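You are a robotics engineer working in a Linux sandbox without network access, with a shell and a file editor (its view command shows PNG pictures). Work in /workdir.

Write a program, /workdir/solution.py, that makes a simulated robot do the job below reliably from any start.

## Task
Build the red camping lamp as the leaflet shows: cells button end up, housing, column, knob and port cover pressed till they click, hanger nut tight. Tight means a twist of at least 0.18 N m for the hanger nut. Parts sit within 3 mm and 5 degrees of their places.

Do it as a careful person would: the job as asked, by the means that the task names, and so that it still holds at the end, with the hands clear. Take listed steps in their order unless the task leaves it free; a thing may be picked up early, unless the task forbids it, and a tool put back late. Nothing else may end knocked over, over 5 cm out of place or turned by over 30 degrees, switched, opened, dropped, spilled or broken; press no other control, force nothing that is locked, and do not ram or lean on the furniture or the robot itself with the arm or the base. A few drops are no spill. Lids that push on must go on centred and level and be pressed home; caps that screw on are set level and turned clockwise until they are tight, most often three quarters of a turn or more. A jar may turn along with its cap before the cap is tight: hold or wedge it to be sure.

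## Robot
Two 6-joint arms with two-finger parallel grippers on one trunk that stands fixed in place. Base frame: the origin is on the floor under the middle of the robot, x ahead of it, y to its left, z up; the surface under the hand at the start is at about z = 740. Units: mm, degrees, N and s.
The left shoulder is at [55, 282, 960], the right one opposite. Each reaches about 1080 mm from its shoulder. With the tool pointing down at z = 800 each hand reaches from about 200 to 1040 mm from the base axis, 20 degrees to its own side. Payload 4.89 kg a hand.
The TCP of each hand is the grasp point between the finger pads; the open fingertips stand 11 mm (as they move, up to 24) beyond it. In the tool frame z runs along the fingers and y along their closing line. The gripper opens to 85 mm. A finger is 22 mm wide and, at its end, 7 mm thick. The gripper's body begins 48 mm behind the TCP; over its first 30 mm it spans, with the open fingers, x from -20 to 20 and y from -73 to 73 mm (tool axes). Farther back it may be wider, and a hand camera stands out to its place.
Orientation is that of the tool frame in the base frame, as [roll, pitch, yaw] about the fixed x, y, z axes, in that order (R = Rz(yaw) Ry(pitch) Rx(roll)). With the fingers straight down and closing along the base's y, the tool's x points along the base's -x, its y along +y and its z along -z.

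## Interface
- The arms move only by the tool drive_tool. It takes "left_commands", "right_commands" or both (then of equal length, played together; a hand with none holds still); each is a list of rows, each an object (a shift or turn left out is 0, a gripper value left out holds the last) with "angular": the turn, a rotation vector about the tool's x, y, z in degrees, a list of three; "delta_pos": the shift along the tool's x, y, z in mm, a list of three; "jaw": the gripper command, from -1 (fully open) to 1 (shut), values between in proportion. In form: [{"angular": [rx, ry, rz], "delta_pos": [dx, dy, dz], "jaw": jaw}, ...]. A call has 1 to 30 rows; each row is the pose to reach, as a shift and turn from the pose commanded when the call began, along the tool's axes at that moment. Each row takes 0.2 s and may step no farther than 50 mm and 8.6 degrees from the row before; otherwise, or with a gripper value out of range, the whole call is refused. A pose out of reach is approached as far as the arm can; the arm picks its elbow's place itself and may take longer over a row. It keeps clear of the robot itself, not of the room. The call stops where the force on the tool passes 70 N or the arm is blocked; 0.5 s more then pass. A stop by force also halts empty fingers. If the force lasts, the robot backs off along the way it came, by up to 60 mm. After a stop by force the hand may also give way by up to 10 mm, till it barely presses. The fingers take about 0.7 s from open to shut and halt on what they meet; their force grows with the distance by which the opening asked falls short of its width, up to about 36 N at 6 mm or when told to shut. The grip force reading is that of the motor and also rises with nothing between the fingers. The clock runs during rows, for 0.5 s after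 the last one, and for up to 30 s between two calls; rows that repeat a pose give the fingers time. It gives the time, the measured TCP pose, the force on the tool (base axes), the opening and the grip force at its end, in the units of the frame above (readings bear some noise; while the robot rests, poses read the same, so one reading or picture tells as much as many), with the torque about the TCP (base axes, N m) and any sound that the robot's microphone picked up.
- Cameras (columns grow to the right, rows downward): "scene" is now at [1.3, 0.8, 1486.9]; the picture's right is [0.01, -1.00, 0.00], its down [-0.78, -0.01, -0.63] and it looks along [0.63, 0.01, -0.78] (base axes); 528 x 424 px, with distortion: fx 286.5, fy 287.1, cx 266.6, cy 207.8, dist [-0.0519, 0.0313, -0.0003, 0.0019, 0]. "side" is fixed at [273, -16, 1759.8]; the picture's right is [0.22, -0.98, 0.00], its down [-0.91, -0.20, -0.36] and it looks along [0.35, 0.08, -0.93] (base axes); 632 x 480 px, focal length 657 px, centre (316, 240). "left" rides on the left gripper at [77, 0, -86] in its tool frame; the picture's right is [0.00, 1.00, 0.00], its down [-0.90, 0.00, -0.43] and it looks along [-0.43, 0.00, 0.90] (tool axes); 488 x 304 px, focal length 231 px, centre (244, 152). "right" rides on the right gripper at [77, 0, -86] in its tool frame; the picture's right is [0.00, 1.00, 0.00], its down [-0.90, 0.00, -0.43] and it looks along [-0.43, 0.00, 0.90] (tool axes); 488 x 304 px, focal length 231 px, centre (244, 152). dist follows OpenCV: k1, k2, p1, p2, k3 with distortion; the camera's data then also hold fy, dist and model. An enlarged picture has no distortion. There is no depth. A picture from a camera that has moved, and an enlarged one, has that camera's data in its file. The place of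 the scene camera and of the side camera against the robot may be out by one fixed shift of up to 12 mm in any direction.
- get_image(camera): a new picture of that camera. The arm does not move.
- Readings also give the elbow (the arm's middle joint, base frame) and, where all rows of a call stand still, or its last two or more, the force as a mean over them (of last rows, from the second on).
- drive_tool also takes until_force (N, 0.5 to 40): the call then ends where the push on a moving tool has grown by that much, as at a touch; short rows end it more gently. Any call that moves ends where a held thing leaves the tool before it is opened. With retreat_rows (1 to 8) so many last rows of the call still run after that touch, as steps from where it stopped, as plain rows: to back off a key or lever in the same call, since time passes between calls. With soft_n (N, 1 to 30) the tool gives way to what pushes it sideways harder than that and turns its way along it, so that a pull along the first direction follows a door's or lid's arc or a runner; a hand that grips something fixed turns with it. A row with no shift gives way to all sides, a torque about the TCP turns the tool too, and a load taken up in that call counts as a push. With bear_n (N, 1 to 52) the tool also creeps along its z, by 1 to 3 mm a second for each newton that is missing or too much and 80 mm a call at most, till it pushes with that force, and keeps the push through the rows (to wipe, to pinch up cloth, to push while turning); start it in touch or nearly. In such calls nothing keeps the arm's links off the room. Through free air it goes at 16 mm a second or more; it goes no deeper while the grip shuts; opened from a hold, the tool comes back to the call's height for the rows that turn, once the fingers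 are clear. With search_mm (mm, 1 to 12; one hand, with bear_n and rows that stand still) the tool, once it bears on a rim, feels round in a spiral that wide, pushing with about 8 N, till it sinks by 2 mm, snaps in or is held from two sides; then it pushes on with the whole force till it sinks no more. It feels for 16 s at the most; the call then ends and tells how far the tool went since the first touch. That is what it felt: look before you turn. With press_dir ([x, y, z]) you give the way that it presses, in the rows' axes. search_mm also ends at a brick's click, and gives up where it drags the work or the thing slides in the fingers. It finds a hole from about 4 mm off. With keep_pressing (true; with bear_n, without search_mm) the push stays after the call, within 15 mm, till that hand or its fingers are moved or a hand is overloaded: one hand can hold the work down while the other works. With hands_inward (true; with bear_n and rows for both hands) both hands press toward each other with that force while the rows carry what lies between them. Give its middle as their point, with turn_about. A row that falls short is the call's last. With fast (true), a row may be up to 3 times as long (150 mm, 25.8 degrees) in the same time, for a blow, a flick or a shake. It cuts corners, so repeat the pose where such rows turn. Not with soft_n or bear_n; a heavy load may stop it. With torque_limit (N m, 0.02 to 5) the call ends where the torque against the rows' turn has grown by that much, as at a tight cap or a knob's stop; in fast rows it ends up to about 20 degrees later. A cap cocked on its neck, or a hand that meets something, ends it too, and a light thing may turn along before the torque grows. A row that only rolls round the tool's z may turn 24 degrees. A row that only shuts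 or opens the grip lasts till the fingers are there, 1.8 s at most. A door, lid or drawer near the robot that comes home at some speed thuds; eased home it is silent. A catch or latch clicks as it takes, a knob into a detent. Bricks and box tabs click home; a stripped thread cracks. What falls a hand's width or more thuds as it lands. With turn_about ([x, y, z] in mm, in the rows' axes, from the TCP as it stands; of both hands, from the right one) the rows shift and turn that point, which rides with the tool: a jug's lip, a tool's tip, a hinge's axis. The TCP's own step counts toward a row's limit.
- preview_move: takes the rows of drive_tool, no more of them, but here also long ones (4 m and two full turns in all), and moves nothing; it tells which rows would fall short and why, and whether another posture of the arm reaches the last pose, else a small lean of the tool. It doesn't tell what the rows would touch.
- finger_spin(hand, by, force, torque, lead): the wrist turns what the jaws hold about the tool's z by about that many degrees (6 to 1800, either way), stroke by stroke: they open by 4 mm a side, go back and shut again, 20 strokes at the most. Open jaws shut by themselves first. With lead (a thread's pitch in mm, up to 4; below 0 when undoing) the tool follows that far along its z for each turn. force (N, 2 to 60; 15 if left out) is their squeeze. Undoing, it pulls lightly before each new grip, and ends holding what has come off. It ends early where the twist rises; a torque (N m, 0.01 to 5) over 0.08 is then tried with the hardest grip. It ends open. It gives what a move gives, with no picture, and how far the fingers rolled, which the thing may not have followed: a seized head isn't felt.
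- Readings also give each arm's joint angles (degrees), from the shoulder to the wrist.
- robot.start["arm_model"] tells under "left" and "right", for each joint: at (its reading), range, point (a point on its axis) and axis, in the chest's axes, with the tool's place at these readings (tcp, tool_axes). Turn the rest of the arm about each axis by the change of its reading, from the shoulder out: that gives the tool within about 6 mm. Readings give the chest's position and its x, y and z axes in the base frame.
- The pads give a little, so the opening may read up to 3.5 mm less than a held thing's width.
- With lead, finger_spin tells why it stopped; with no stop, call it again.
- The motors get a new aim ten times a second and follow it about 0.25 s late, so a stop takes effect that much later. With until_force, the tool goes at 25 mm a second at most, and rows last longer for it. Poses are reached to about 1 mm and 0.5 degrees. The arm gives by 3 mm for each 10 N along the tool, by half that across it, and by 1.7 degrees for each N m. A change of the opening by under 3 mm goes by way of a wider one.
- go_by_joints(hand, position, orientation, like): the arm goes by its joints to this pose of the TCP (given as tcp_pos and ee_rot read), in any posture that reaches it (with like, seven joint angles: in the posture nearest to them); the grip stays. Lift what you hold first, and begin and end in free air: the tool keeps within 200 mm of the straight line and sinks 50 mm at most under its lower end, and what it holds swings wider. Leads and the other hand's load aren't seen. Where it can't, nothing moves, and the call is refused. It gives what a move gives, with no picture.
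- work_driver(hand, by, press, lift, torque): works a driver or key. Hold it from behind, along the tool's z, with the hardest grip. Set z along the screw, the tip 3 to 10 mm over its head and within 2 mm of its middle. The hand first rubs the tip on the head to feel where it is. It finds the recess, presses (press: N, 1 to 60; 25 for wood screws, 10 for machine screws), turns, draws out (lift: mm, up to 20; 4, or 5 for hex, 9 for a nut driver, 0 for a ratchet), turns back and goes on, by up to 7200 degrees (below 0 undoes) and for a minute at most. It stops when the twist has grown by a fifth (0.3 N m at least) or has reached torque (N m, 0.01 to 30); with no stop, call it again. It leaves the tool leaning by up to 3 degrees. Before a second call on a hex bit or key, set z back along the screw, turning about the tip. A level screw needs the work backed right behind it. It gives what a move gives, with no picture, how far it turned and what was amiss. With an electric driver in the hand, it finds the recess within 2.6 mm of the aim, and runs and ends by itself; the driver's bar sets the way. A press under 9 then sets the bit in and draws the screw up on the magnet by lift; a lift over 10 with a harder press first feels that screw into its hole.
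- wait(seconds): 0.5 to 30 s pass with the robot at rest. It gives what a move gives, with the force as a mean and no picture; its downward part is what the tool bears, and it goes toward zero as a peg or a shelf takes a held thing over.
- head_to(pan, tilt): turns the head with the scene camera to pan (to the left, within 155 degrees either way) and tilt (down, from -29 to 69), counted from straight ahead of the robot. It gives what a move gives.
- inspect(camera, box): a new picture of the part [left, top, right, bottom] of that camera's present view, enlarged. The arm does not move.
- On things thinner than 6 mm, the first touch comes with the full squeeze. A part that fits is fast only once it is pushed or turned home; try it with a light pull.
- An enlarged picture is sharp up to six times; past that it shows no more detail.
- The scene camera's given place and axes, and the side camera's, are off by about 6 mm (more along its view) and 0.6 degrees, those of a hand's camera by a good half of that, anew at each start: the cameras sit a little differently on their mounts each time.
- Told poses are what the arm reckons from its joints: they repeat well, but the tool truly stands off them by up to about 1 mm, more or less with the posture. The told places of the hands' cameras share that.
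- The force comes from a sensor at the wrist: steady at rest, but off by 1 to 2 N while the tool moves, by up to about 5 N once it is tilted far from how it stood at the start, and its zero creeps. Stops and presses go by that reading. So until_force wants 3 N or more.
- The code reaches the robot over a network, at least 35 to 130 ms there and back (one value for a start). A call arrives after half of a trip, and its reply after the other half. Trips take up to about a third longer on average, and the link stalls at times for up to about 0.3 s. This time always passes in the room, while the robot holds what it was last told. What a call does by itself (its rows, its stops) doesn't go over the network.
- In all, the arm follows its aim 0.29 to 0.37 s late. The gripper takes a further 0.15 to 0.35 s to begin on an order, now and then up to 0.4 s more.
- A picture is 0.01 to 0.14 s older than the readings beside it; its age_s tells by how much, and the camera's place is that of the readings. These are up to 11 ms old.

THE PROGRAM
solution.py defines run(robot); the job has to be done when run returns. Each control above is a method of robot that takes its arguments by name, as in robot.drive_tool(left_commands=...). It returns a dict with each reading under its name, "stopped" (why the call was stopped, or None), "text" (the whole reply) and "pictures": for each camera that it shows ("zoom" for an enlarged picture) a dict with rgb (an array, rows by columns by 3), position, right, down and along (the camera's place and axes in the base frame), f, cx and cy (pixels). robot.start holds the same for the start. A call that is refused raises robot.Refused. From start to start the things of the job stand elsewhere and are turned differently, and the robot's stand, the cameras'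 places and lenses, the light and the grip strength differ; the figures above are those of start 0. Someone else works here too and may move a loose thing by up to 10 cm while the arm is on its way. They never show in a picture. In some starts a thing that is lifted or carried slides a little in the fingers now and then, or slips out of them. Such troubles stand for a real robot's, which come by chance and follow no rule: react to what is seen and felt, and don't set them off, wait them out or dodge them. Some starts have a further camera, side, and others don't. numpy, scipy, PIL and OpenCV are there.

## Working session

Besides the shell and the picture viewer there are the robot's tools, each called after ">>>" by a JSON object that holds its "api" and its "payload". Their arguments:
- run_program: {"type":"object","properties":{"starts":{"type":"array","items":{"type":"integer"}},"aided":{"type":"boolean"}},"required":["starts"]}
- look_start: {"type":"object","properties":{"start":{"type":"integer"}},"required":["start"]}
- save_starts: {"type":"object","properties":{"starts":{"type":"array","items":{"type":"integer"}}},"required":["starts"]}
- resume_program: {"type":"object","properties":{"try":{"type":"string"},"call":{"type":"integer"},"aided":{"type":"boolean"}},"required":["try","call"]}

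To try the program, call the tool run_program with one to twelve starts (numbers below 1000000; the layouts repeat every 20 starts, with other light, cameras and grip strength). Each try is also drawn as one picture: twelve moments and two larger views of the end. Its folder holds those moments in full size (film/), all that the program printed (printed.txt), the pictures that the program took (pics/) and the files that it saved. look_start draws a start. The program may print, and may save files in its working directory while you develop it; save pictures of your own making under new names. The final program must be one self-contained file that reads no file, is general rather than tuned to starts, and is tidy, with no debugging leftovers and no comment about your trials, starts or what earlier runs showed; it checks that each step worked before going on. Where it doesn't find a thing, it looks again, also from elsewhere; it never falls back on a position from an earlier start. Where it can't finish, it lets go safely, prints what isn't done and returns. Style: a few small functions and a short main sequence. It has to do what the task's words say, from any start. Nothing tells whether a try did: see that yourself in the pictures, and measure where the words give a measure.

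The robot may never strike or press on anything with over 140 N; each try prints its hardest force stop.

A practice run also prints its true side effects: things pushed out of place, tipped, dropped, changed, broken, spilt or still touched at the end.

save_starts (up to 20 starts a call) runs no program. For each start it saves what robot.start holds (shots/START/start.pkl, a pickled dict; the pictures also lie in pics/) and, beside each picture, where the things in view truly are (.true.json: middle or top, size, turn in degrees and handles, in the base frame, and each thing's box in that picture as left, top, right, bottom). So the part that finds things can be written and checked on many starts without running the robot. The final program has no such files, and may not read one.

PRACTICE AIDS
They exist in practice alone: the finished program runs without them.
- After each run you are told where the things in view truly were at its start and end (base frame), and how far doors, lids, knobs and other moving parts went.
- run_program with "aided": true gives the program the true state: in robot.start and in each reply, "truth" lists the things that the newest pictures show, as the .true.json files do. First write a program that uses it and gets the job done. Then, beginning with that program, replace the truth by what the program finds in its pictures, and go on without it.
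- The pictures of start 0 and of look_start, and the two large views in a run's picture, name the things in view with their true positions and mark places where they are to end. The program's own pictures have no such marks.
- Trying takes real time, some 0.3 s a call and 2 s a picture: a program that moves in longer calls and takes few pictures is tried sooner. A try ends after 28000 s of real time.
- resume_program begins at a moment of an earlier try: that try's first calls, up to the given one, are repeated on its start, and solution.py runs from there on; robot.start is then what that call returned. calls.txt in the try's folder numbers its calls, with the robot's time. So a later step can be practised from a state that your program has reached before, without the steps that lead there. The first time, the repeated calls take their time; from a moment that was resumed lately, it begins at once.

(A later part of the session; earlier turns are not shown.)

```bash
cd /workdir; grep -n -B16 -A22 "didn't go home" runs/043_start409/log.txt | cut -c1-230 | grep -v "move {} .*err" ; echo ......; grep -n -B10 -A60 "nut slipped" runs/043_start409/log.txt | cut -c1-200 | grep -v "move {} .*err"
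```

```text
158- 406.7       r move {'until_force': 4} [416.7 136.8 812.9] err [ 0.4  0.2 35.1] roll 1 F [0. 0. 1.] Mz 0.04 w 52.0 stopped in row 9 (right hand): the force on the tool changed by as much as was asked; the commanded pose now li
159- 408.6       r set_opening {} [416.7 136.8 812.9]  roll 1 F [0.3 0.  0.6] Mz 0.03 w 61.6 
160- 409.9   plan diffuser left None w 52.0 d 22.0 lean 0 cost -0.3 at [419. 139. 777.]
162- 420.1    recognise diffuser [419.58 139.28 740.89] [ 0.  0. -0.] off [0.4 0.1 0.8] 0.99 346
163- 426.6       l move {'until_force': 4} [419.7 139.1 813.2] err [ 0.1 -0.2  0.2] roll 9 F [-0.4  0.2  0.1] Mz 0.02 w 61.6 
164- 428.5       l set_opening {} [419.8 139.1 813.4]  roll 9 F [-0.8  0.2  0.3] Mz 0.01 w 50.8 
165- 433.4    fit check_hold change [-0.13  0.05 -0.07] [0.1 0.2 0. ] share 0.94 301
166- 433.4    fit check_hold change [-0.14  0.05 -0.07] [0.1 0.2 0.1] share 0.93 299
167- 433.4    fit check_lamp change [-0.03  0.04  0.42] [ 0.  0. -0.] share 0.76 484
168- 437.6   lined up diffuser gap 99.5 err [ 0.61 -0.12] hold [ 0.42 -0.   72.58] [-127.3 -127.2    0.3] lamp [574.75  31.81 741.04] [   0.     0.  -141.8]
169- 442.3       l move {'until_force': 4} [589.7  42.9 919.6] err [-0.   0.1 -0.1] roll -2 F [-0.8 -0.2 -0.2] Mz 0.01 w 50.8 
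170- 444.1       l move {'until_force': 4} [590.3  42.3 905.7] err [ 0.6 -0.5 13.9] roll -2 F [-0.6 -0.3  0.3] Mz 0.0 w 50.8 stopped in row 6 (left hand): the force on the tool changed by as much as was asked; the commanded pose n
171- 446.0       l press {'bear_n': 10} [590.3  42.2 905.6]  roll -2 F [-2.5  0.7  8.6] Mz 0.01 w 50.8 
172- 462.9       l press {'bear_n': 10, 'search_mm': 3} [591.   43.4 905.1]  roll -2 F [-1.8 -4.5  8.8] Mz -0.03 w 50.8 the left tool went since the first touch: [1.0, 0.8, -0.2]
173- 462.9   pressed diffuser gap 5.3
174: 462.9 >>> Mishap: the diffuser didn't go home.
176- 467.1    fit check_hold change [-0.96  0.58 -2.63] [ 0.5  0.9 -0. ] share 0.54 30
177- 467.1    fit check_hold change [-0.28  0.19 -5.52] [0.  0.  0.8] share 0.96 305
178- 469.2       l move {'until_force': 4} [421.  -59.6 818.9] err [ 0.  -0.4 45.1] roll -11 F [-0.7  0.3  0.4] Mz 0.0 w 50.8 stopped in row 6 (left hand): the force on the tool changed by as much as was asked; the commanded pose 
179- 470.5       l set_opening {} [421.  -59.6 818.9]  roll -11 F [-1.2  0.4  0.2] Mz 0.0 w 60.0 
181- 505.1   survey leafl[890  65] base[577  32] stand[605 245] diffu[421 -59] hood[ 711 -268] nut[ 844 -287] stand[ 606 -118]
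184- 519.2    recognise base [576.5   31.87 740.13] [  -0.     0.  -143.3] off [-0.  -0.1 -0.9] 0.73 478
185- 519.2    fit find_on_lamp change [-1.35  1.19  5.49] [1.9 1.1 1.4] share 0.3 -87
186- 519.2   plan diffuser right None w 51.9 d 22.0 lean 0 cost -0.0 at [421. -59. 777.]
188- 537.7    recognise diffuser [420.63 -58.81 741.34] [-0.  0.  0.] off [-0.4  0.3  1.3] 0.99 349
189- 544.2       r move {'until_force': 4} [420.7 -58.5 813.2] err [ 0.1  0.3 -0.3] roll 0 F [0.2 0.6 0.5] Mz 0.04 w 61.2 
190- 546.1       r set_opening {} [420.7 -58.5 813.5]  roll 0 F [0.6 0.3 0.2] Mz 0.02 w 52.0 
192- 550.9    fit check_hold change [-0.03  0.31 -0.25] [0.2 0.1 0. ] share 0.92 296
193- 550.9    fit check_hold change [-0.04  0.43 -0.29] [0.3 0.1 1.4] share 0.93 306
194- 550.9    fit check_lamp change [-0.04 -0.02  1.08] [-0.  0.  0.] share 0.78 459
195- 554.9   lined up diffuser gap 98.8 err [0.57 0.4 ] hold [ 0.05  0.27 72.41] [  89.9 -155.8    0.3] lamp [576.53  31.78 741.41] [  -0.    -0.  -143.3]
196- 559.7       r move {'until_force': 4} [591.6  42.6 919.3] err [ 0.  -0.4 -0.4] roll -6 F [0.4 0.7 0.4] Mz 0.03 w 52.0 
......
214- 594.2   pressed hood gap -0.6
215- 596.2       r set_opening {} [591.9  42.5 923.9]  roll -6 F [0.6 0.1 0.5] Mz -0.01 w 67.7 
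217- 597.5    fit mount change [ 1.06 -0.34 -0.68] [ 0.1 -0.1  0. ] share 0.87 411
218- 597.5   plan nut right None w 27.1 d 24.4 lean 0 cost -0.9 at [ 844. -287.  759.]
219- 601.7    recognise nut [ 844.22 -287.41  740.1 ] [  0.    0.  102.9] off [ 0.2 -0.5  0.1] 0.86 266
220- 616.5       r move {'until_force': 4} [ 844.5 -286.9  766.6] err [0.3 0.5 0.2] roll 2 F [ 0.2 -0.1  0.8] Mz -0.01 w 36.9 
221- 617.9       r set_opening {} [ 844.4 -287.   766.8]  roll 2 F [0.5 0.4 0.8] Mz 0.01 w 27.6 
222- 623.2       r set_opening {} [ 838.5 -279.5  975.9]  roll -2 F [0.6 1.  0. ] Mz -0.01 w 36.9 
224: 623.2 >>> Mishap: the nut slipped out.
227- 658.0   survey leafl[890  65] base[577  32] stand[605 245] nut[ 815 -306] stand[ 606 -118]
229- 670.7    recognise base [577.19  31.41 740.19] [  -0.     0.  -144.4] off [ 0.7 -0.7 -1.4] 0.62 205
230- 670.7    fit find_on_lamp change [ 1.27 -1.23  3.53] [0.4 0.3 1.5] share 0.05 -371
231- 670.7    fit find_on_lamp change [-0.22 -0.75  1.77] [ 1.  -1.   3.1] share 0.07 -358
232- 670.7    fit find_on_lamp change [0.67 0.6  1.87] [-1.4  0.3 -2.3] share 0.08 -355
233- 670.7    fit find_on_lamp change [ 1.26 -0.43  3.94] [ 0.2  0.9 -1.1] share 0.04 -378
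234- 670.7    fit find_on_lamp change [-0.51 -0.41  0.24] [0.6 0.1 3.6] share 0.03 -402
235- 670.7    fit find_on_lamp change [-0.37  0.47 -3.55] [-0.6 -1.1  0.9] share 0.06 -385
236- 670.7    fit find_on_lamp change [-0.96  0.15 -2.86] [-1.5 -0.   0.3] share 0.07 -378
237- 670.7    fit find_on_lamp change [ 0.11  0.71 -4.6 ] [ 0.4 -1.1  0.1] share 0.12 -334
238- 670.7    fit find_on_lamp change [-0.47  0.07 -4.57] [-1.1 -0.3 -2.7] share 0.14 -332
239- 670.7    fit find_on_lamp change [-0.38  0.95 -2.8 ] [ 0.6 -1.1 -1.8] share 0.1 -347
240- 670.7    fit find_on_lamp change [ 0.08  0.76 -2.64] [ 0.2  0.2 -4.4] share 0.08 -365
241- 670.7    fit find_on_lamp change [-0.05  0.73  0.34] [ 0.4  0.6 -3.9] share 0.05 -385
242- 670.7   plan nut right None w 28.1 d 9.0 lean 0 cost -0.6 at [ 815. -306.  759.]
244- 687.5    recognise nut [ 813.72 -306.11  740.11] [ -0.   -0.  174.2] off [-1.2 -0.3  0.1] 0.96 345
245- 700.6       r move {'until_force': 4} [ 814.1 -306.1  766.2] err [ 0.4  0.  -0.1] roll 4 F [0.5 0.6 0.8] Mz 0.02 w 37.6 
246- 701.9       r set_opening {} [ 814.1 -306.   766.3]  roll 4 F [0.4 0.7 0.9] Mz 0.03 w 28.1 
249- 711.5    fit check_hold change [ 0.01 -0.02  0.65] [-0.1  0.  -0.3] share 0.94 342
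250- 711.5    fit check_hold change [ 0.12 -0.03  0.88] [-0.2  0.2 -0.4] share 0.93 341
251- 711.5    fit check_lamp change [-0.08  0.   -0.35] [0. 0. 0.] share 0.71 332
252- 715.7   lined up nut gap 7.1 err [-0.27  0.11] hold [ 0.38  0.02 25.53] [179.9   0.5   0. ] lamp [576.7   32.25 739.76] [  -0.     0.  -143.4]
253- 717.1       r move {'until_force': 4} [590.7  43.  945.5] err [0.2 0.  9.4] roll -157 F [1.1 0.4 1.3] Mz 0.03 w 28.1 stopped in row 4 (right hand): the force on the tool changed by as much as was
254- 719.0       r press {'bear_n': 10} [590.8  43.1 945.4]  roll -157 F [-1.1 -0.7  9.8] Mz 0.01 w 28.1 
255- 719.0   pressed nut gap 1.3
256- 723.8       r move {'bear_n': 8, 'torque_limit': 0.1} [591.7  43.5 945. ] err [ 0.2  0.1 -0.4] roll 0 F [ 0.8 -0.2  6.4] Mz 0.04 w 28.1 
257- 728.5       r move {'bear_n': 8, 'torque_limit': 0.1} [590.8  42.4 944.5] err [-0.2 -0.4 -0.9] roll 157 F [ 0.7 -0.7  6.3] Mz 0.03 w 28.1 
258- 729.7       r move {'bear_n': 8, 'torque_limit': 0.1} [591.1  42.5 944.4] err [ 0.2 -0.4 -1. ] roll 165 F [-0.7 -1.   9. ] Mz 0.05 w 28.1 
259- 731.4       r set_opening {} [591.   42.4 944.4]  roll 165 F [0.4 0.3 0.8] Mz 0.0 w 46.8 
261- 735.2       r spin {} [591.   42.6 963.2]  roll -15 F [0.9 0.2 0.4] Mz -0.01 w 46.8 
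262- 737.9       r set_opening {} [591.1  43.2 962.3]  roll -15 F [ 0.7 -0.6  1.1] Mz 0.03 w 6.0 
263- 739.8       r press {'bear_n': 30} [591.6  43.4 962. ]  roll -15 F [-4.2 -3.9 30.8] Mz 0.03 w 6.0 
264- 744.5       r move {'bear_n': 30, 'torque_limit': 0.12} [591.5  43.2 961.1] err [ 0.  -0.  -0.9] roll 142 F [-3.4 -1.7 30.4] Mz 0.04 w 6.0 
265- 746.1       r move {'bear_n': 30, 'torque_limit': 0.12} [591.3  43.4 961. ] err [-0.2  0.1 -1. ] roll 165 F [-1.6 -2.  29.6] Mz 0.03 w 6.0 
266- 748.7       r set_opening {} [591.5  43.3 961.2]  roll 165 F [0.  1.2 0.6] Mz 0.0 w 47.2 
268- 752.3       r spin {} [591.   43.1 961.4]  roll -15 F [1.1 0.6 0.8] Mz -0.01 w 47.2 
269- 755.2       r set_opening {} [591.   42.9 961.2]  roll -15 F [ 0.4 -0.2  0.6] Mz 0.04 w 6.0 
270- 757.1       r press {'bear_n': 30} [591.6  43.4 960.9]  roll -15 F [-4.5 -3.7 29.9] Mz 0.05 w 6.0 
271- 761.9       r move {'bear_n': 30, 'torque_limit': 0.12} [591.7  44.  960.2] err [-0.6 -0.5 -0.7] roll 142 F [-3.3 -4.1 28.8] Mz 0.02 w 6.0 
272- 763.4       r move {'bear_n': 30, 'torque_limit': 0.12} [592.1  44.1 960. ] err [-0.4 -0.2 -0.9] roll 165 F [-3.9 -4.  27.8] Mz 0.04 w 6.0 
273- 766.0       r set_opening {} [592.5  43.8 960.1]  roll 165 F [0.5 0.6 0.6] Mz 0.01 w 47.2 
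275- 769.6       r spin {} [592.4  43.6 960. ]  roll -15 F [0.7 0.5 0.5] Mz -0.01 w 47.2 
276- 772.3       r set_opening {} [591.4  44.1 961. ]  roll -15 F [ 1.1 -0.3  0.5] Mz 0.03 w 6.0 
277- 774.2       r press {'bear_n': 30} [592.1  44.2 961.2]  roll -15 F [-3.6 -3.8 29.9] Mz 0.03 w 6.0 
278- 778.9       r move {'bear_n': 30, 'torque_limit': 0.12} [591.7  43.5 959.8] err [-0.2 -0.4 -1.4] roll 141 F [-4.3 -3.4 28. ] Mz 0.01 w 6.0 
279- 780.4       r move {'bear_n': 30, 'torque_limit': 0.12} [591.9  43.8 959.6] err [ 0.  -0.2 -1.6] roll 165 F [-4.2 -3.6 29.9] Mz 0.06 w 6.0 
280- 783.0       r set_opening {} [592.6  44.  960.1]  roll 165 F [0.5 0.1 0.8] Mz 0.01 w 47.2 
282- 786.6       r spin {} [591.4  44.  960.4]  roll -15 F [0.7 0.6 1.2] Mz 0.01 w 47.2 
283- 789.5       r set_opening {} [591.9  43.6 960.3]  roll -15 F [0.5 0.8 0.7] Mz 0.03 w 6.0 
284- 791.4       r press {'bear_n': 30} [592.5  44.6 960.3]  roll -15 F [-3.7 -3.5 30.2] Mz 0.03 w 6.0 
```

View /workdir/runs/043_start409/film.png

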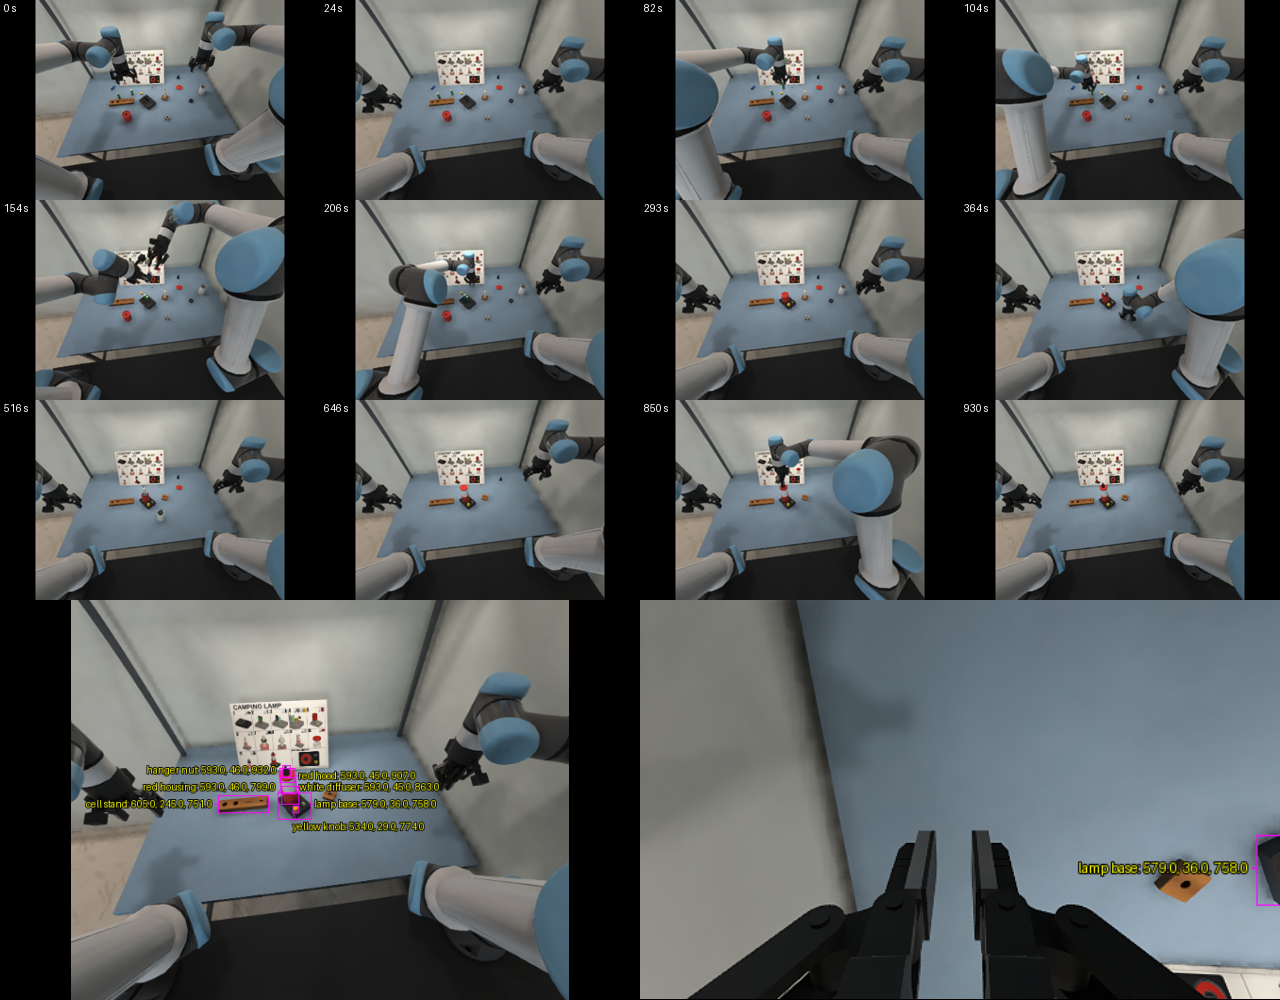

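```bash
cd /workdir && for d in runs/043_*; do echo $d "clicks:" $(grep -c snap $d/log.txt) "last Mz:" $(grep "bear_n': 30}" $d/log.txt | grep move | tail -3 | sed 's/.*Mz \([-0-9.]*\).*/\1/' | tr '\n' ' ') "min shares:" $(grep -E "recognise" $d/log.txt | awk '{print $(NF-1)}' | sort -n | head -1) $(grep "fit check_lamp" $d/log.txt | awk '{print $(NF-1)}' | sort -n | head -1) $(grep "fit mount" $d/log.txt | awk '{print $(NF-1)}' | sort -n | head -1) $(grep "fit hand_over" $d/log.txt | awk '{print $(NF-1)}' | sort -n | head -1); done; grep -n -B6 -A14 "cone slipped" runs/043_start100/log.txt | cut -c1-200; grep -A12 "missed the" runs/043_start104/log.txt runs/043_start132/log.txt runs/043_start138/log.txt | grep "plan" | cut -c1-160;  grep -B6 "missed the" runs/043_start104/log.txt runs/043_start132/log.txt runs/043_start138/log.txt | grep "recogn" | cut -c1-160
```

```text
runs/043_start100 clicks: 4 last Mz: 0.17 0.3 0.38 min shares: 0.75 0.67 0.71 0.58
runs/043_start104 clicks: 4 last Mz: 0.28 0.31 0.39 min shares: 0.63 0.67 0.69 0.62
runs/043_start132 clicks: 4 last Mz: 0.25 0.28 0.34 min shares: 0.74 0.66 0.71 0.68
runs/043_start137 clicks: 4 last Mz: 0.25 0.29 0.37 min shares: 0.69 0.66 0.74 0.71
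runs/043_start138 clicks: 4 last Mz: 0.24 0.31 0.36 min shares: 0.68 0.76 0.74 0.63
runs/043_start309 clicks: 4 last Mz: 0.22 0.27 0.33 min shares: 0.69 0.65 0.68 0.73
runs/043_start409 clicks: 4 last Mz: 0.21 0.24 0.33 min shares: 0.62 0.71 0.76 0.67
runs/043_start412 clicks: 4 last Mz: 0.23 0.31 0.33 min shares: 0.73 0.7 0.75 0.61
146- 348.1       l move {} [397.6 428.4 998.1] err [-2.4 -1.6 -1.9] roll 25 F [ 0.9 -0.3 -0.3] Mz 0.0 w 43.9 
147- 352.5       r move {} [ 800.5 -289.3  853.3] err [ 0.7 -0.8  1.5] roll -30 F [0. 0. 0.] Mz -0.02 w 51.1 
148- 352.5    recognise cone [ 797.07 -287.03  740.31] [-0.  0. -0.] off [-2.7  1.4  0.3] 0.83 335
149- 359.2       r move {'until_force': 4} [ 797.3 -286.7  764.1] err [0.2 0.3 0. ] roll -30 F [0.2 0.  0.3] Mz -0.01 w 51.1 
150- 360.7       r set_opening {} [ 797.3 -286.7  764.2]  roll -30 F [ 0.3 -0.1  0.8] Mz -0.01 w 40.9 
151- 363.8       r set_opening {} [ 797.1 -286.7  789.8]  roll -30 F [0.6 0.  0. ] Mz -0.02 w 49.7 
152: 363.8 >>> Mishap: the cone slipped out.
153- 367.7       r move {} [ 401.  -432.5  998.5] err [ 1.  -2.5 -1.5] roll -25 F [0.6 0.2 0.3] Mz -0.01 w 49.7 
154- 370.1       l move {} [ 470.7  386.3 1040.8] err [0.7 1.3 0.8] roll 14 F [ 0.5  0.2 -0.1] Mz 0.0 w 85.1 
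155- 384.2       l move {} [ 401.4  429.6 1000.4] err [ 1.4 -0.4  0.4] roll 25 F [ 0.9  0.8 -0.1] Mz 0.0 w 85.1 
156- 393.4       r move {} [ 759.1 -129.5 1041.5] err [-0.9  0.5  1.5] roll 12 F [0.5 0.  0.2] Mz -0.01 w 85.1 
157- 397.9   survey leafl[895  66] base[639  -1] stand[603 246] diffu[ 663 -253] hood[ 703 -382] nut[ 856 -187] cone[ 797 -287] stand[ 574 -136]
158- 411.3       r move {} [ 401.1 -429.7  997.7] err [ 1.1  0.3 -2.3] roll -25 F [ 0.3  0.4 -0.2] Mz -0.01 w 85.1 
159- 415.0       l move {} [ 637.6   -2.  1031.8] err [-1.5 -0.8 -0.3] roll 20 F [0.6 0.1 0. ] Mz 0.0 w 85.1 
160- 415.0    recognise base [638.79   0.85 740.05] [  -0.     0.  -151.1] off [-0.3  2.  -0.3] 0.75 450
161- 415.0    fit find_on_lamp change [ 0.33 -0.21  1.21] [ 0.6  0.3 -0.1] share 0.38 -64
162- 415.0   plan cone right None w 41.9 d 6.0 lean 0 cost 0.1 at [ 797. -287.  750.]
163- 431.9       r move {} [ 797.1 -284.5  852.9] err [-0.4  2.7  1.1] roll -27 F [0.6 0.2 0.2] Mz -0.02 w 51.1 
164- 431.9    recognise cone [ 795.31 -285.7   740.37] [-0.  0. -0.] off [-2.2  1.5  0.4] 0.9 411
165- 438.6       r move {'until_force': 4} [ 795.7 -285.1  764.1] err [ 0.4  0.6 -0. ] roll -30 F [0.5 0.5 0.1] Mz 0.0 w 51.1 
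166- 440.7       r set_opening {} [ 795.8 -285.1  764.1]  roll -30 F [ 0.5 -0.1 -0.1] Mz 0.0 w 40.3 
runs/043_start104/log.txt- 245.2   plan port cover left hand_over w 11.8 d 7.0 lean 0 cost 0.7 at [501. 123. 746.]
runs/043_start132/log.txt- 434.0   plan cone right None w 42.0 d 6.0 lean 0 cost 1.5 at [ 695. -244.  750.]
runs/043_start138/log.txt- 570.2   plan nut right None w 27.1 d 24.4 lean 0 cost -0.5 at [ 591. -208.  759.]
runs/043_start104/log.txt- 184.8    recognise port cover [505.09  26.8  740.06] [ 0.  -0.   6.4] off [ 0.5 -0.1  0.1] 0.96 206
runs/043_start132/log.txt- 375.5    recognise cone [ 689.29 -158.64  740.25] [-0.  0. -0.] off [-1.1 -0.1  0.3] 0.82 326
runs/043_start138/log.txt- 508.5    recognise nut [ 528.46 -144.27  740.09] [  0.    0.  129.5] off [ 0.6 -0.   0.1] 0.82 236
```

```bash
cd /workdir && grep -il "crack" runs/*/log.txt | head
```

```text
(no output)
```

>>> {"api": "run_program", "payload": {"starts": [310,311,313,314,315,316,319,401,402,403,405,406]}}

```text
start 310: the program ran to its end; ended at 750 s after 373 calls; force stops 0; side effects: none; picture: runs/044_start310/film.png
truly, at the start (base frame, mm): lamp base middle [624.0, -7.0, 758.0], turned -86.0 degrees; green cell middle [674.0, 389.0, 773.0], turned -179.0 degrees; green cell middle [734.0, 127.0, 773.0], turned -121.0 degrees; circuit board middle [724.0, 5.0, 744.0], turned 1.0 degrees; cooling ring middle [566.0, -381.0, 746.0], turned 120.0 degrees; reflector cone middle [720.0, -102.0, 749.0], turned -95.0 degrees; white diffuser middle [688.0, -446.0, 777.0], turned -86.0 degrees; red hood middle [705.0, -196.0, 746.0], turned 133.0 degrees; red housing middle [529.0, 284.0, 772.0], turned -101.0 degrees; yellow knob middle [530.0,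 84.0, 748.0], turned 67.0 degrees; port cover middle [534.0, 166.0, 748.0], turned 81.0 degrees; light column middle [517.0, -139.0, 799.0], turned -75.0 degrees; hanger nut middle [804.0, -329.0, 759.0], turned -25.0 degrees; cell stand middle [605.0, 245.0, 751.0], turned -90.0 degrees; column stand middle [517.0, -139.0, 748.0], turned -75.0 degrees; leaflet middle [885.0, 71.0, 873.0], turned -87.0 degrees
truly, at the end (base frame, mm): lamp base middle [624.0, -5.0, 758.0], turned -87.0 degrees; green cell middle [631.0, 0.0, 779.0], turned 79.0 degrees; green cell middle [629.0, 26.0, 779.0], turned -132.0 degrees; circuit board middle [609.0, 12.0, 778.0], turned 93.0 degrees; cooling ring middle [623.0, 13.0, 832.0], turned 153.0 degrees; reflector cone middle [623.0, 13.0, 848.0], turned -134.0 degrees; white diffuser middle [624.0, 13.0, 863.0], turned -23.0 degrees; red hood middle [623.0, 13.0, 907.0], turned 141.0 degrees; red housing middle [623.0, 13.0, 799.0], turned -98.0 degrees; yellow knob middle [607.0, -46.0, 774.0], turned 127.0 degrees; port cover middle [646.0, -44.0, 768.0], turned 94.0 degrees; light column middle [623.0, 13.0, 870.0], turned -72.0 degrees; hanger nut middle [623.0, 13.0, 932.0], turned 123.0 degrees; cell stand middle [605.0, 245.0, 751.0], turned -90.0 degrees; column stand middle [517.0, -139.0, 748.0], turned -75.0 degrees
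The lamp is built.

start 311: the program ran to its end; ended at 801 s after 405 calls; force stops 0; side effects: none; picture: runs/044_start311/film.png
truly, at the start (base frame, mm): lamp base middle [683.0, 12.0, 758.0], turned 8.0 degrees; green cell middle [646.0, 400.0, 773.0], turned -112.0 degrees; green cell middle [721.0, 128.0, 773.0], turned 83.0 degrees; circuit board middle [749.0, 229.0, 744.0], turned 2.0 degrees; cooling ring middle [555.0, -78.0, 746.0], turned -98.0 degrees; reflector cone middle [662.0, -262.0, 749.0], turned 96.0 degrees; white diffuser middle [750.0, -204.0, 777.0], turned -65.0 degrees; red hood middle [556.0, -364.0, 746.0], turned 173.0 degrees; red housing middle [717.0, 466.0, 772.0], turned 178.0 degrees; yellow knob middle [745.0, -123.0, 748.0], turned 154.0 degrees; port cover middle [791.0, 344.0, 748.0], turned 143.0 degrees; light column middle [655.0, -143.0, 799.0], turned -109.0 degrees; hanger nut middle [707.0, -364.0, 759.0], turned 149.0 degrees; cell stand middle [655.0, 245.0, 751.0], turned -90.0 degrees; column stand middle [655.0, -143.0, 748.0], turned -109.0 degrees
truly, at the end (base frame, mm): lamp base middle [685.0, 13.0, 758.0], turned 9.0 degrees; green cell middle [654.0, 14.0, 779.0], turned -149.0 degrees; green cell middle [678.0, 19.0, 779.0], turned 107.0 degrees; circuit board middle [670.0, -4.0, 778.0], turned -171.0 degrees; cooling ring middle [667.0, 10.0, 832.0], turned -104.0 degrees; reflector cone middle [667.0, 9.0, 848.0], turned 123.0 degrees; white diffuser middle [667.0, 10.0, 863.0], turned -32.0 degrees; red hood middle [667.0, 9.0, 907.0], turned -164.0 degrees; red housing middle [667.0, 10.0, 799.0], turned 172.0 degrees; yellow knob middle [728.0, -1.0,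 774.0], turned 43.0 degrees; port cover middle [721.0, 38.0, 768.0], turned -171.0 degrees; light column middle [667.0, 10.0, 870.0], turned -99.0 degrees; hanger nut middle [667.0, 10.0, 932.0], turned -36.0 degrees; cell stand middle [655.0, 245.0, 751.0], turned -90.0 degrees
Mishap: the fingers missed the ring.
The lamp is built.

start 313: the program ran to its end; ended at 760 s after 385 calls; force stops 0; side effects: none; picture: runs/044_start313/film.png
truly, at the start (base frame, mm): lamp base middle [509.0, 17.0, 758.0], turned -177.0 degrees; green cell middle [618.0, 393.0, 773.0], turned 15.0 degrees; green cell middle [612.0, 35.0, 773.0], turned -130.0 degrees; circuit board middle [606.0, 306.0, 744.0], turned 80.0 degrees; cooling ring middle [702.0, -226.0, 746.0], turned -1.0 degrees; reflector cone middle [536.0, -184.0, 749.0], turned 53.0 degrees; white diffuser middle [691.0, -157.0, 777.0], turned 169.0 degrees; red hood middle [497.0, -102.0, 746.0], turned 176.0 degrees; red housing middle [666.0, 507.0, 772.0], turned 114.0 degrees; yellow knob middle [676.0, 185.0, 748.0], turned 138.0 degrees; port cover middle [620.0, 162.0, 746.0], turned 85.0 degrees; light column middle [610.0, -100.0, 799.0], turned -76.0 degrees; hanger nut middle [411.0, -333.0, 759.0], turned -98.0 degrees; cell stand middle [565.0, 193.0, 751.0], turned -104.0 degrees; column stand middle [610.0, -100.0, 748.0], turned -76.0 degrees; leaflet middle [880.0, 8.0, 873.0], turned -91.0 degrees
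truly, at the end (base frame, mm): lamp base middle [511.0, 18.0, 758.0], turned -176.0 degrees; green cell middle [517.0, 11.0, 779.0], turned 17.0 degrees; green cell middle [542.0, 13.0, 779.0], turned -141.0 degrees; circuit board middle [528.0, 33.0, 778.0], turned 4.0 degrees; cooling ring middle [529.0, 19.0, 832.0], turned 80.0 degrees; reflector cone middle [529.0, 18.0, 848.0], turned 145.0 degrees; white diffuser middle [530.0, 18.0, 863.0], turned -157.0 degrees; red hood middle [530.0, 18.0, 907.0], turned -180.0 degrees; red housing middle [529.0, 19.0, 799.0], turned 88.0 degrees; yellow knob middle [470.0, 35.0, 774.0], turned 98.0 degrees; port cover middle [473.0, -5.0, 768.0], turned 4.0 degrees; light column middle [529.0, 19.0, 870.0], turned -73.0 degrees; hanger nut middle [529.0, 19.0, 932.0], turned 106.0 degrees; cell stand middle [565.0, 193.0, 751.0], turned -104.0 degrees
The lamp is built.

start 314: the program ran to its end; ended at 848 s after 427 calls; force stops 0; side effects: none; picture: runs/044_start314/film.png
truly, at the start (base frame, mm): lamp base middle [716.0, 41.0, 758.0], turned -124.0 degrees; green cell middle [641.0, 291.0, 773.0], turned 36.0 degrees; green cell middle [734.0, 250.0, 773.0], turned 101.0 degrees; circuit board middle [856.0, 137.0, 744.0], turned 178.0 degrees; cooling ring middle [865.0, -82.0, 746.0], turned 100.0 degrees; reflector cone middle [545.0, -189.0, 749.0], turned -78.0 degrees; white diffuser middle [837.0, -349.0, 777.0], turned 79.0 degrees; red hood middle [723.0, -202.0, 746.0], turned 53.0 degrees; red housing middle [758.0, 415.0, 772.0], turned 70.0 degrees; yellow knob middle [611.0, 7.0, 748.0], turned -36.0 degrees; port cover middle [659.0, -118.0, 748.0], turned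 7.0 degrees; light column middle [726.0, -86.0, 799.0], turned -76.0 degrees; hanger nut middle [607.0, -105.0, 759.0], turned -155.0 degrees; cell stand middle [630.0, 239.0, 751.0], turned -60.0 degrees; column stand middle [726.0, -86.0, 748.0], turned -76.0 degrees
truly, at the end (base frame, mm): lamp base middle [718.0, 41.0, 758.0], turned -125.0 degrees; green cell middle [741.0, 62.0, 779.0], turned 16.0 degrees; green cell middle [727.0, 42.0, 779.0], turned 156.0 degrees; circuit board middle [716.0, 64.0, 778.0], turned 55.0 degrees; cooling ring middle [728.0, 55.0, 832.0], turned 96.0 degrees; reflector cone middle [728.0, 55.0, 848.0], turned -62.0 degrees; white diffuser middle [728.0, 55.0, 863.0], turned 149.0 degrees; red hood middle [728.0, 56.0, 907.0], turned 63.0 degrees; red housing middle [728.0, 55.0, 799.0], turned 20.0 degrees; yellow knob middle [679.0, 20.0, 774.0], turned -57.0 degrees; port cover middle [711.0, -3.0, 768.0], turned -125.0 degrees; light column middle [728.0, 55.0, 870.0], turned -81.0 degrees; hanger nut middle [728.0, 55.0, 932.0], turned 67.0 degrees; cell stand middle [630.0, 239.0, 751.0], turned -60.0 degrees
Mishap: the diffuser didn't go home.
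The lamp is built.

start 315: the program ran to its end; ended at 770 s after 395 calls; force stops 0; side effects: none; picture: runs/044_start315/film.png
truly, at the start (base frame, mm): lamp base middle [631.0, 52.0, 758.0], turned 66.0 degrees; green cell middle [864.0, 327.0, 773.0], turned -89.0 degrees; green cell middle [662.0, 196.0, 773.0], turned -168.0 degrees; circuit board middle [478.0, 2.0, 744.0], turned 114.0 degrees; cooling ring middle [763.0, -28.0, 746.0], turned 113.0 degrees; reflector cone middle [504.0, -233.0, 749.0], turned -58.0 degrees; white diffuser middle [584.0, -338.0, 777.0], turned 140.0 degrees; red hood middle [729.0, -417.0, 746.0], turned -167.0 degrees; red housing middle [578.0, 431.0, 772.0], turned 176.0 degrees; yellow knob middle [686.0, 309.0, 748.0], turned 56.0 degrees; port cover middle [756.0, -82.0, 748.0], turned -108.0 degrees; light column middle [646.0, -162.0, 799.0], turned -87.0 degrees; hanger nut middle [593.0, -95.0, 759.0], turned -136.0 degrees; cell stand middle [605.0, 245.0, 751.0], turned -90.0 degrees; column stand middle [646.0, -162.0, 748.0], turned -87.0 degrees; leaflet middle [920.0, 2.0, 873.0], turned -89.0 degrees
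truly, at the end (base frame, mm): lamp base middle [635.0, 53.0, 758.0], turned 70.0 degrees; green cell middle [619.0, 27.0, 779.0], turned -110.0 degrees; green cell middle [627.0, 51.0, 779.0], turned 82.0 degrees; circuit board middle [643.0, 32.0, 778.0], turned -110.0 degrees; cooling ring middle [630.0, 36.0, 832.0], turned 116.0 degrees; reflector cone middle [629.0, 36.0, 848.0], turned -38.0 degrees; white diffuser middle [629.0, 37.0, 863.0], turned -172.0 degrees; red hood middle [629.0, 36.0, 907.0], turned -138.0 degrees; red housing middle [629.0, 36.0, 799.0], turned 140.0 degrees; yellow knob middle [667.0, 84.0, 774.0], turned 81.0 degrees; port cover middle [630.0, 98.0, 768.0], turned -110.0 degrees; light column middle [629.0, 36.0, 870.0], turned -78.0 degrees; hanger nut middle [629.0, 36.0, 932.0], turned 34.0 degrees; cell stand middle [605.0, 245.0, 751.0], turned -90.0 degrees; column stand middle [646.0, -162.0, 748.0], turned -87.0 degrees
Mishap: the housing is not where it was.
The lamp is built.

start 316: the program ran to its end; ended at 824 s after 412 calls; force stops 0; side effects: none; picture: runs/044_start316/film.png
truly, at the start (base frame, mm): lamp base middle [737.0, 26.0, 758.0], turned -96.0 degrees; green cell middle [867.0, 260.0, 773.0], turned 115.0 degrees; green cell middle [855.0, 83.0, 773.0], turned 142.0 degrees; circuit board middle [858.0, 174.0, 744.0], turned 165.0 degrees; cooling ring middle [926.0, -41.0, 746.0], turned 75.0 degrees; reflector cone middle [881.0, -174.0, 749.0], turned -66.0 degrees; white diffuser middle [686.0, -441.0, 777.0], turned -23.0 degrees; red hood middle [889.0, -374.0, 746.0], turned 152.0 degrees; red housing middle [889.0, 469.0, 772.0], turned 134.0 degrees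; yellow knob middle [635.0, -40.0, 748.0], turned 66.0 degrees; port cover middle [893.0, 30.0, 748.0], turned 102.0 degrees; light column middle [854.0, -41.0, 799.0], turned -67.0 degrees; hanger nut middle [756.0, -313.0, 759.0], turned -43.0 degrees; cell stand middle [805.0, 245.0, 751.0], turned -90.0 degrees; column stand middle [854.0, -41.0, 748.0], turned -67.0 degrees
truly, at the end (base frame, mm): lamp base middle [739.0, 25.0, 758.0], turned -95.0 degrees; green cell middle [749.0, 54.0, 779.0], turned 110.0 degrees; green cell middle [747.0, 29.0, 779.0], turned 61.0 degrees; circuit board middle [726.0, 44.0, 778.0], turned 85.0 degrees; cooling ring middle [741.0, 43.0, 832.0], turned 113.0 degrees; reflector cone middle [741.0, 43.0, 848.0], turned -45.0 degrees; white diffuser middle [741.0, 43.0, 863.0], turned 46.0 degrees; red hood middle [741.0, 43.0, 907.0], turned 176.0 degrees; red housing middle [741.0, 43.0, 799.0], turned 113.0 degrees; yellow knob middle [716.0, -13.0, 774.0], turned 61.0 degrees; port cover middle [755.0, -17.0, 768.0], turned 84.0 degrees; light column middle [741.0, 43.0, 870.0], turned -57.0 degrees; hanger nut middle [741.0, 43.0, 932.0], turned 98.0 degrees
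The lamp is built.

start 319: the program ran to its end; ended at 717 s after 367 calls; force stops 0; side effects: none; picture: runs/044_start319/film.png
truly, at the start (base frame, mm): lamp base middle [536.0, 69.0, 758.0], turned 5.0 degrees; green cell middle [788.0, 502.0, 773.0], turned 58.0 degrees; green cell middle [725.0, 104.0, 773.0], turned 45.0 degrees; circuit board middle [520.0, 199.0, 744.0], turned -159.0 degrees; cooling ring middle [619.0, -214.0, 746.0], turned 146.0 degrees; reflector cone middle [722.0, -221.0, 749.0], turned -102.0 degrees; white diffuser middle [716.0, -407.0, 777.0], turned 97.0 degrees; red hood middle [665.0, 17.0, 746.0], turned -86.0 degrees; red housing middle [742.0, 304.0, 772.0], turned -98.0 degrees; yellow knob middle [807.0, 62.0, 748.0], turned 40.0 degrees; port cover middle [739.0, -86.0, 748.0], turned -131.0 degrees; light column middle [618.0, -142.0, 799.0], turned -110.0 degrees; hanger nut middle [602.0, -59.0, 759.0], turned -118.0 degrees; cell stand middle [655.0, 245.0, 751.0], turned -90.0 degrees; column stand middle [618.0, -142.0, 748.0], turned -110.0 degrees
truly, at the end (base frame, mm): lamp base middle [538.0, 70.0, 758.0], turned 6.0 degrees; green cell middle [532.0, 77.0, 779.0], turned 48.0 degrees; green cell middle [507.0, 73.0, 779.0], turned 33.0 degrees; circuit board middle [522.0, 54.0, 778.0], turned -174.0 degrees; cooling ring middle [520.0, 67.0, 832.0], turned 144.0 degrees; reflector cone middle [520.0, 67.0, 848.0], turned -70.0 degrees; white diffuser middle [520.0, 67.0, 863.0], turned 133.0 degrees; red hood middle [520.0, 67.0, 907.0], turned -80.0 degrees; red housing middle [520.0, 68.0, 799.0], turned -77.0 degrees; yellow knob middle [580.0, 54.0, 774.0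], turned 16.0 degrees; port cover middle [576.0, 94.0, 768.0], turned -174.0 degrees; light column middle [520.0, 68.0, 870.0], turned -89.0 degrees; hanger nut middle [520.0, 68.0, 932.0], turned 16.0 degrees; cell stand middle [655.0, 245.0, 751.0], turned -90.0 degrees; column stand middle [618.0, -142.0, 748.0], turned -110.0 degrees
The lamp is built.

start 401: the program ran to its end; ended at 683 s after 360 calls; force stops 0; side effects: none; picture: runs/044_start401/film.png
truly, at the start (base frame, mm): lamp base middle [683.0, -24.0, 758.0], turned -93.0 degrees; green cell middle [544.0, 342.0, 773.0], turned 150.0 degrees; green cell middle [711.0, 116.0, 773.0], turned -160.0 degrees; circuit board middle [802.0, 13.0, 744.0], turned -145.0 degrees; cooling ring middle [911.0, -302.0, 746.0], turned 98.0 degrees; reflector cone middle [633.0, -188.0, 749.0], turned -118.0 degrees; white diffuser middle [677.0, -446.0, 777.0], turned 151.0 degrees; red hood middle [574.0, -70.0, 746.0], turned 57.0 degrees; red housing middle [759.0, 390.0, 772.0], turned -128.0 degrees; yellow knob middle [794.0, 97.0, 748.0], turned -123.0 degrees; port cover middle [794.0, 180.0, 748.0], turned 153.0 degrees; light column middle [552.0, -159.0, 799.0], turned -87.0 degrees; hanger nut middle [722.0, -194.0, 759.0], turned 97.0 degrees; cell stand middle [655.0, 195.0, 751.0], turned -90.0 degrees; column stand middle [552.0, -159.0, 748.0], turned -87.0 degrees
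truly, at the end (base frame, mm): lamp base middle [684.0, -23.0, 758.0], turned -94.0 degrees; green cell middle [693.0, 7.0, 779.0], turned 116.0 degrees; green cell middle [691.0, -18.0, 779.0], turned 136.0 degrees; circuit board middle [671.0, -3.0, 778.0], turned 86.0 degrees; cooling ring middle [686.0, -4.0, 832.0], turned 40.0 degrees; reflector cone middle [686.0, -4.0, 848.0], turned -121.0 degrees; white diffuser middle [686.0, -5.0, 863.0], turned -169.0 degrees; red hood middle [686.0, -5.0, 907.0], turned 53.0 degrees; red housing middle [685.0, -5.0, 799.0], turned -147.0 degrees; yellow knob middle [662.0, -61.0, 774.0], turned -52.0 degrees; port cover middle [701.0, -64.0, 768.0], turned 86.0 degrees; light column middle [685.0, -5.0, 870.0], turned -76.0 degrees; hanger nut middle [685.0, -5.0, 932.0], turned -81.0 degrees; column stand middle [552.0, -159.0, 748.0], turned -87.0 degrees; cell stand middle [655.0, 195.0, 751.0], turned -90.0 degrees
The lamp is built.

start 402: the program ran to its end; ended at 751 s after 384 calls; force stops 0; side effects: none; picture: runs/044_start402/film.png
truly, at the start (base frame, mm): lamp base middle [637.0, -56.0, 758.0], turned 1.0 degrees; green cell middle [477.0, 344.0, 773.0], turned 152.0 degrees; green cell middle [468.0, 88.0, 773.0], turned -165.0 degrees; circuit board middle [654.0, 346.0, 744.0], turned -89.0 degrees; cooling ring middle [676.0, -399.0, 746.0], turned 84.0 degrees; reflector cone middle [731.0, -478.0, 749.0], turned 26.0 degrees; white diffuser middle [702.0, -240.0, 777.0], turned -164.0 degrees; red hood middle [523.0, -152.0, 746.0], turned 72.0 degrees; red housing middle [876.0, 236.0, 772.0], turned -148.0 degrees; yellow knob middle [511.0, 10.0, 748.0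], turned -81.0 degrees; port cover middle [644.0, -168.0, 748.0], turned 2.0 degrees; light column middle [620.0, -227.0, 799.0], turned -92.0 degrees; hanger nut middle [718.0, -327.0, 759.0], turned 44.0 degrees; column stand middle [620.0, -227.0, 748.0], turned -92.0 degrees; cell stand middle [605.0, 145.0, 751.0], turned -90.0 degrees; leaflet middle [901.0, -59.0, 873.0], turned -92.0 degrees
truly, at the end (base frame, mm): lamp base middle [639.0, -53.0, 758.0], turned 2.0 degrees; green cell middle [608.0, -47.0, 779.0], turned 109.0 degrees; green cell middle [633.0, -46.0, 779.0], turned -133.0 degrees; circuit board middle [622.0, -68.0, 778.0], turned -178.0 degrees; cooling ring middle [621.0, -53.0, 832.0], turned 122.0 degrees; reflector cone middle [621.0, -53.0, 848.0], turned 62.0 degrees; white diffuser middle [621.0, -54.0, 863.0], turned -147.0 degrees; red hood middle [621.0, -53.0, 907.0], turned 64.0 degrees; red housing middle [621.0, -53.0, 799.0], turned -100.0 degrees; yellow knob middle [679.0, -71.0, 774.0], turned -108.0 degrees; port cover middle [678.0, -31.0, 768.0], turned -178.0 degrees; light column middle [621.0, -53.0, 870.0], turned -81.0 degrees; hanger nut middle [621.0, -53.0, 932.0], turned -147.0 degrees; column stand middle [620.0, -227.0, 748.0], turned -92.0 degrees; cell stand middle [605.0, 145.0, 751.0], turned -90.0 degrees
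The lamp is built.

start 403: the program ran to its end; ended at 686 s after 366 calls; force stops 0; side effects: none; picture: runs/044_start403/film.png
truly, at the start (base frame, mm): lamp base middle [530.0, -25.0, 758.0], turned -175.0 degrees; green cell middle [706.0, -44.0, 773.0], turned 62.0 degrees; green cell middle [698.0, 5.0, 773.0], turned 163.0 degrees; circuit board middle [770.0, -24.0, 744.0], turned -108.0 degrees; cooling ring middle [770.0, -256.0, 746.0], turned 38.0 degrees; reflector cone middle [691.0, -504.0, 749.0], turned 172.0 degrees; white diffuser middle [667.0, -248.0, 777.0], turned -7.0 degrees; red hood middle [693.0, -406.0, 746.0], turned 34.0 degrees; red housing middle [538.0, 298.0, 772.0], turned -57.0 degrees; yellow knob middle [792.0, 54.0, 748.0], turned 60.0 degrees; port cover middle [776.0, -168.0, 748.0], turned -91.0 degrees; light column middle [594.0, -134.0, 799.0], turned -107.0 degrees; hanger nut middle [575.0, -298.0, 759.0], turned 160.0 degrees; cell stand middle [655.0, 145.0, 751.0], turned -90.0 degrees; column stand middle [594.0, -134.0, 748.0], turned -107.0 degrees
truly, at the end (base frame, mm): lamp base middle [533.0, -22.0, 758.0], turned -176.0 degrees; green cell middle [563.0, -27.0, 779.0], turned 66.0 degrees; green cell middle [539.0, -28.0, 779.0], turned 137.0 degrees; circuit board middle [550.0, -5.0, 778.0], turned 4.0 degrees; cooling ring middle [552.0, -20.0, 832.0], turned 63.0 degrees; reflector cone middle [552.0, -20.0, 848.0], turned -84.0 degrees; white diffuser middle [551.0, -20.0, 863.0], turned 13.0 degrees; red hood middle [551.0, -20.0, 907.0], turned 67.0 degrees; red housing middle [551.0, -21.0, 799.0], turned -51.0 degrees; yellow knob middle [491.0, -5.0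, 774.0], turned 50.0 degrees; port cover middle [494.0, -45.0, 768.0], turned 4.0 degrees; light column middle [551.0, -21.0, 870.0], turned -102.0 degrees; hanger nut middle [551.0, -21.0, 932.0], turned -28.0 degrees; column stand middle [594.0, -134.0, 748.0], turned -107.0 degrees
The lamp is built.

start 405: the program ran to its end; ended at 996 s after 483 calls; force stops 0; side effects: none; picture: runs/044_start405/film.png
truly, at the start (base frame, mm): lamp base middle [562.0, -237.0, 758.0], turned 154.0 degrees; green cell middle [579.0, 359.0, 773.0], turned -82.0 degrees; green cell middle [673.0, 148.0, 773.0], turned -44.0 degrees; circuit board middle [762.0, -5.0, 744.0], turned 12.0 degrees; cooling ring middle [678.0, -57.0, 746.0], turned 124.0 degrees; reflector cone middle [473.0, 46.0, 749.0], turned 169.0 degrees; white diffuser middle [645.0, -455.0, 777.0], turned 177.0 degrees; red hood middle [566.0, -123.0, 746.0], turned -100.0 degrees; red housing middle [480.0, 386.0, 772.0], turned -146.0 degrees; yellow knob middle [677.0, 41.0, 748.0], turned -114.0 degrees; port cover middle [674.0, -135.0, 748.0], turned 131.0 degrees; light column middle [597.0, 7.0, 799.0], turned -57.0 degrees; hanger nut middle [579.0, -405.0, 759.0], turned 112.0 degrees; column stand middle [597.0, 7.0, 748.0], turned -57.0 degrees; leaflet middle [909.0, -28.0, 873.0], turned -91.0 degrees; cell stand middle [605.0, 245.0, 751.0], turned -90.0 degrees
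truly, at the end (base frame, mm): lamp base middle [564.0, -236.0, 758.0], turned 154.0 degrees; green cell middle [589.0, -256.0, 779.0], turned -122.0 degrees; green cell middle [566.0, -245.0, 779.0], turned -55.0 degrees; circuit board middle [587.0, -230.0, 778.0], turned 154.0 degrees; cooling ring middle [581.0, -244.0, 832.0], turned 100.0 degrees; reflector cone middle [581.0, -244.0, 848.0], turned 155.0 degrees; white diffuser middle [581.0, -244.0, 863.0], turned -103.0 degrees; red hood middle [580.0, -244.0, 907.0], turned -141.0 degrees; red housing middle [580.0, -244.0, 799.0], turned -171.0 degrees; yellow knob middle [537.0, -200.0, 774.0], turned -155.0 degrees; port cover middle [519.0, -236.0, 768.0], turned -26.0 degrees; light column middle [580.0, -244.0, 870.0], turned -68.0 degrees; hanger nut middle [580.0, -244.0, 932.0], turned -105.0 degrees; cell stand middle [605.0, 245.0, 751.0], turned -90.0 degrees
Mishap: the board slipped out.
Mishap: the board slipped out.
The lamp is built.

start 406: the program ran to its end; ended at 729 s after 358 calls; force stops 0; side effects: none; picture: runs/044_start406/film.png
truly, at the start (base frame, mm): lamp base middle [660.0, -35.0, 758.0], turned -90.0 degrees; green cell middle [734.0, 246.0, 773.0], turned -125.0 degrees; green cell middle [685.0, 62.0, 773.0], turned 38.0 degrees; circuit board middle [780.0, 118.0, 744.0], turned 153.0 degrees; cooling ring middle [617.0, -287.0, 746.0], turned 47.0 degrees; reflector cone middle [881.0, -327.0, 749.0], turned 7.0 degrees; white diffuser middle [768.0, -59.0, 777.0], turned 111.0 degrees; red hood middle [783.0, -195.0, 746.0], turned 54.0 degrees; red housing middle [851.0, 351.0, 772.0], turned -103.0 degrees; yellow knob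 middle [577.0, 59.0, 748.0], turned -10.0 degrees; port cover middle [731.0, 15.0, 748.0], turned -170.0 degrees; light column middle [665.0, -169.0, 799.0], turned -111.0 degrees; hanger nut middle [758.0, -415.0, 759.0], turned -108.0 degrees; column stand middle [665.0, -169.0, 748.0], turned -111.0 degrees; cell stand middle [655.0, 195.0, 751.0], turned -90.0 degrees; leaflet middle [934.0, -35.0, 873.0], turned -90.0 degrees
truly, at the end (base frame, mm): lamp base middle [664.0, -34.0, 758.0], turned -89.0 degrees; green cell middle [671.0, -29.0, 779.0], turned 146.0 degrees; green cell middle [671.0, -4.0, 779.0], turned 23.0 degrees; circuit board middle [650.0, -16.0, 778.0], turned 91.0 degrees; cooling ring middle [663.0, -16.0, 832.0], turned 72.0 degrees; reflector cone middle [664.0, -17.0, 848.0], turned -40.0 degrees; white diffuser middle [664.0, -16.0, 863.0], turned 112.0 degrees; red hood middle [664.0, -17.0, 907.0], turned 70.0 degrees; red housing middle [663.0, -16.0, 799.0], turned -117.0 degrees; yellow knob middle [644.0, -75.0, 774.0], turned 51.0 degrees; port cover middle [684.0, -74.0, 768.0], turned -89.0 degrees; light column middle [663.0, -16.0, 870.0], turned -95.0 degrees; hanger nut middle [663.0, -16.0, 932.0], turned 62.0 degrees; cell stand middle [655.0, 195.0, 751.0], turned -90.0 degrees
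The lamp is built.
```

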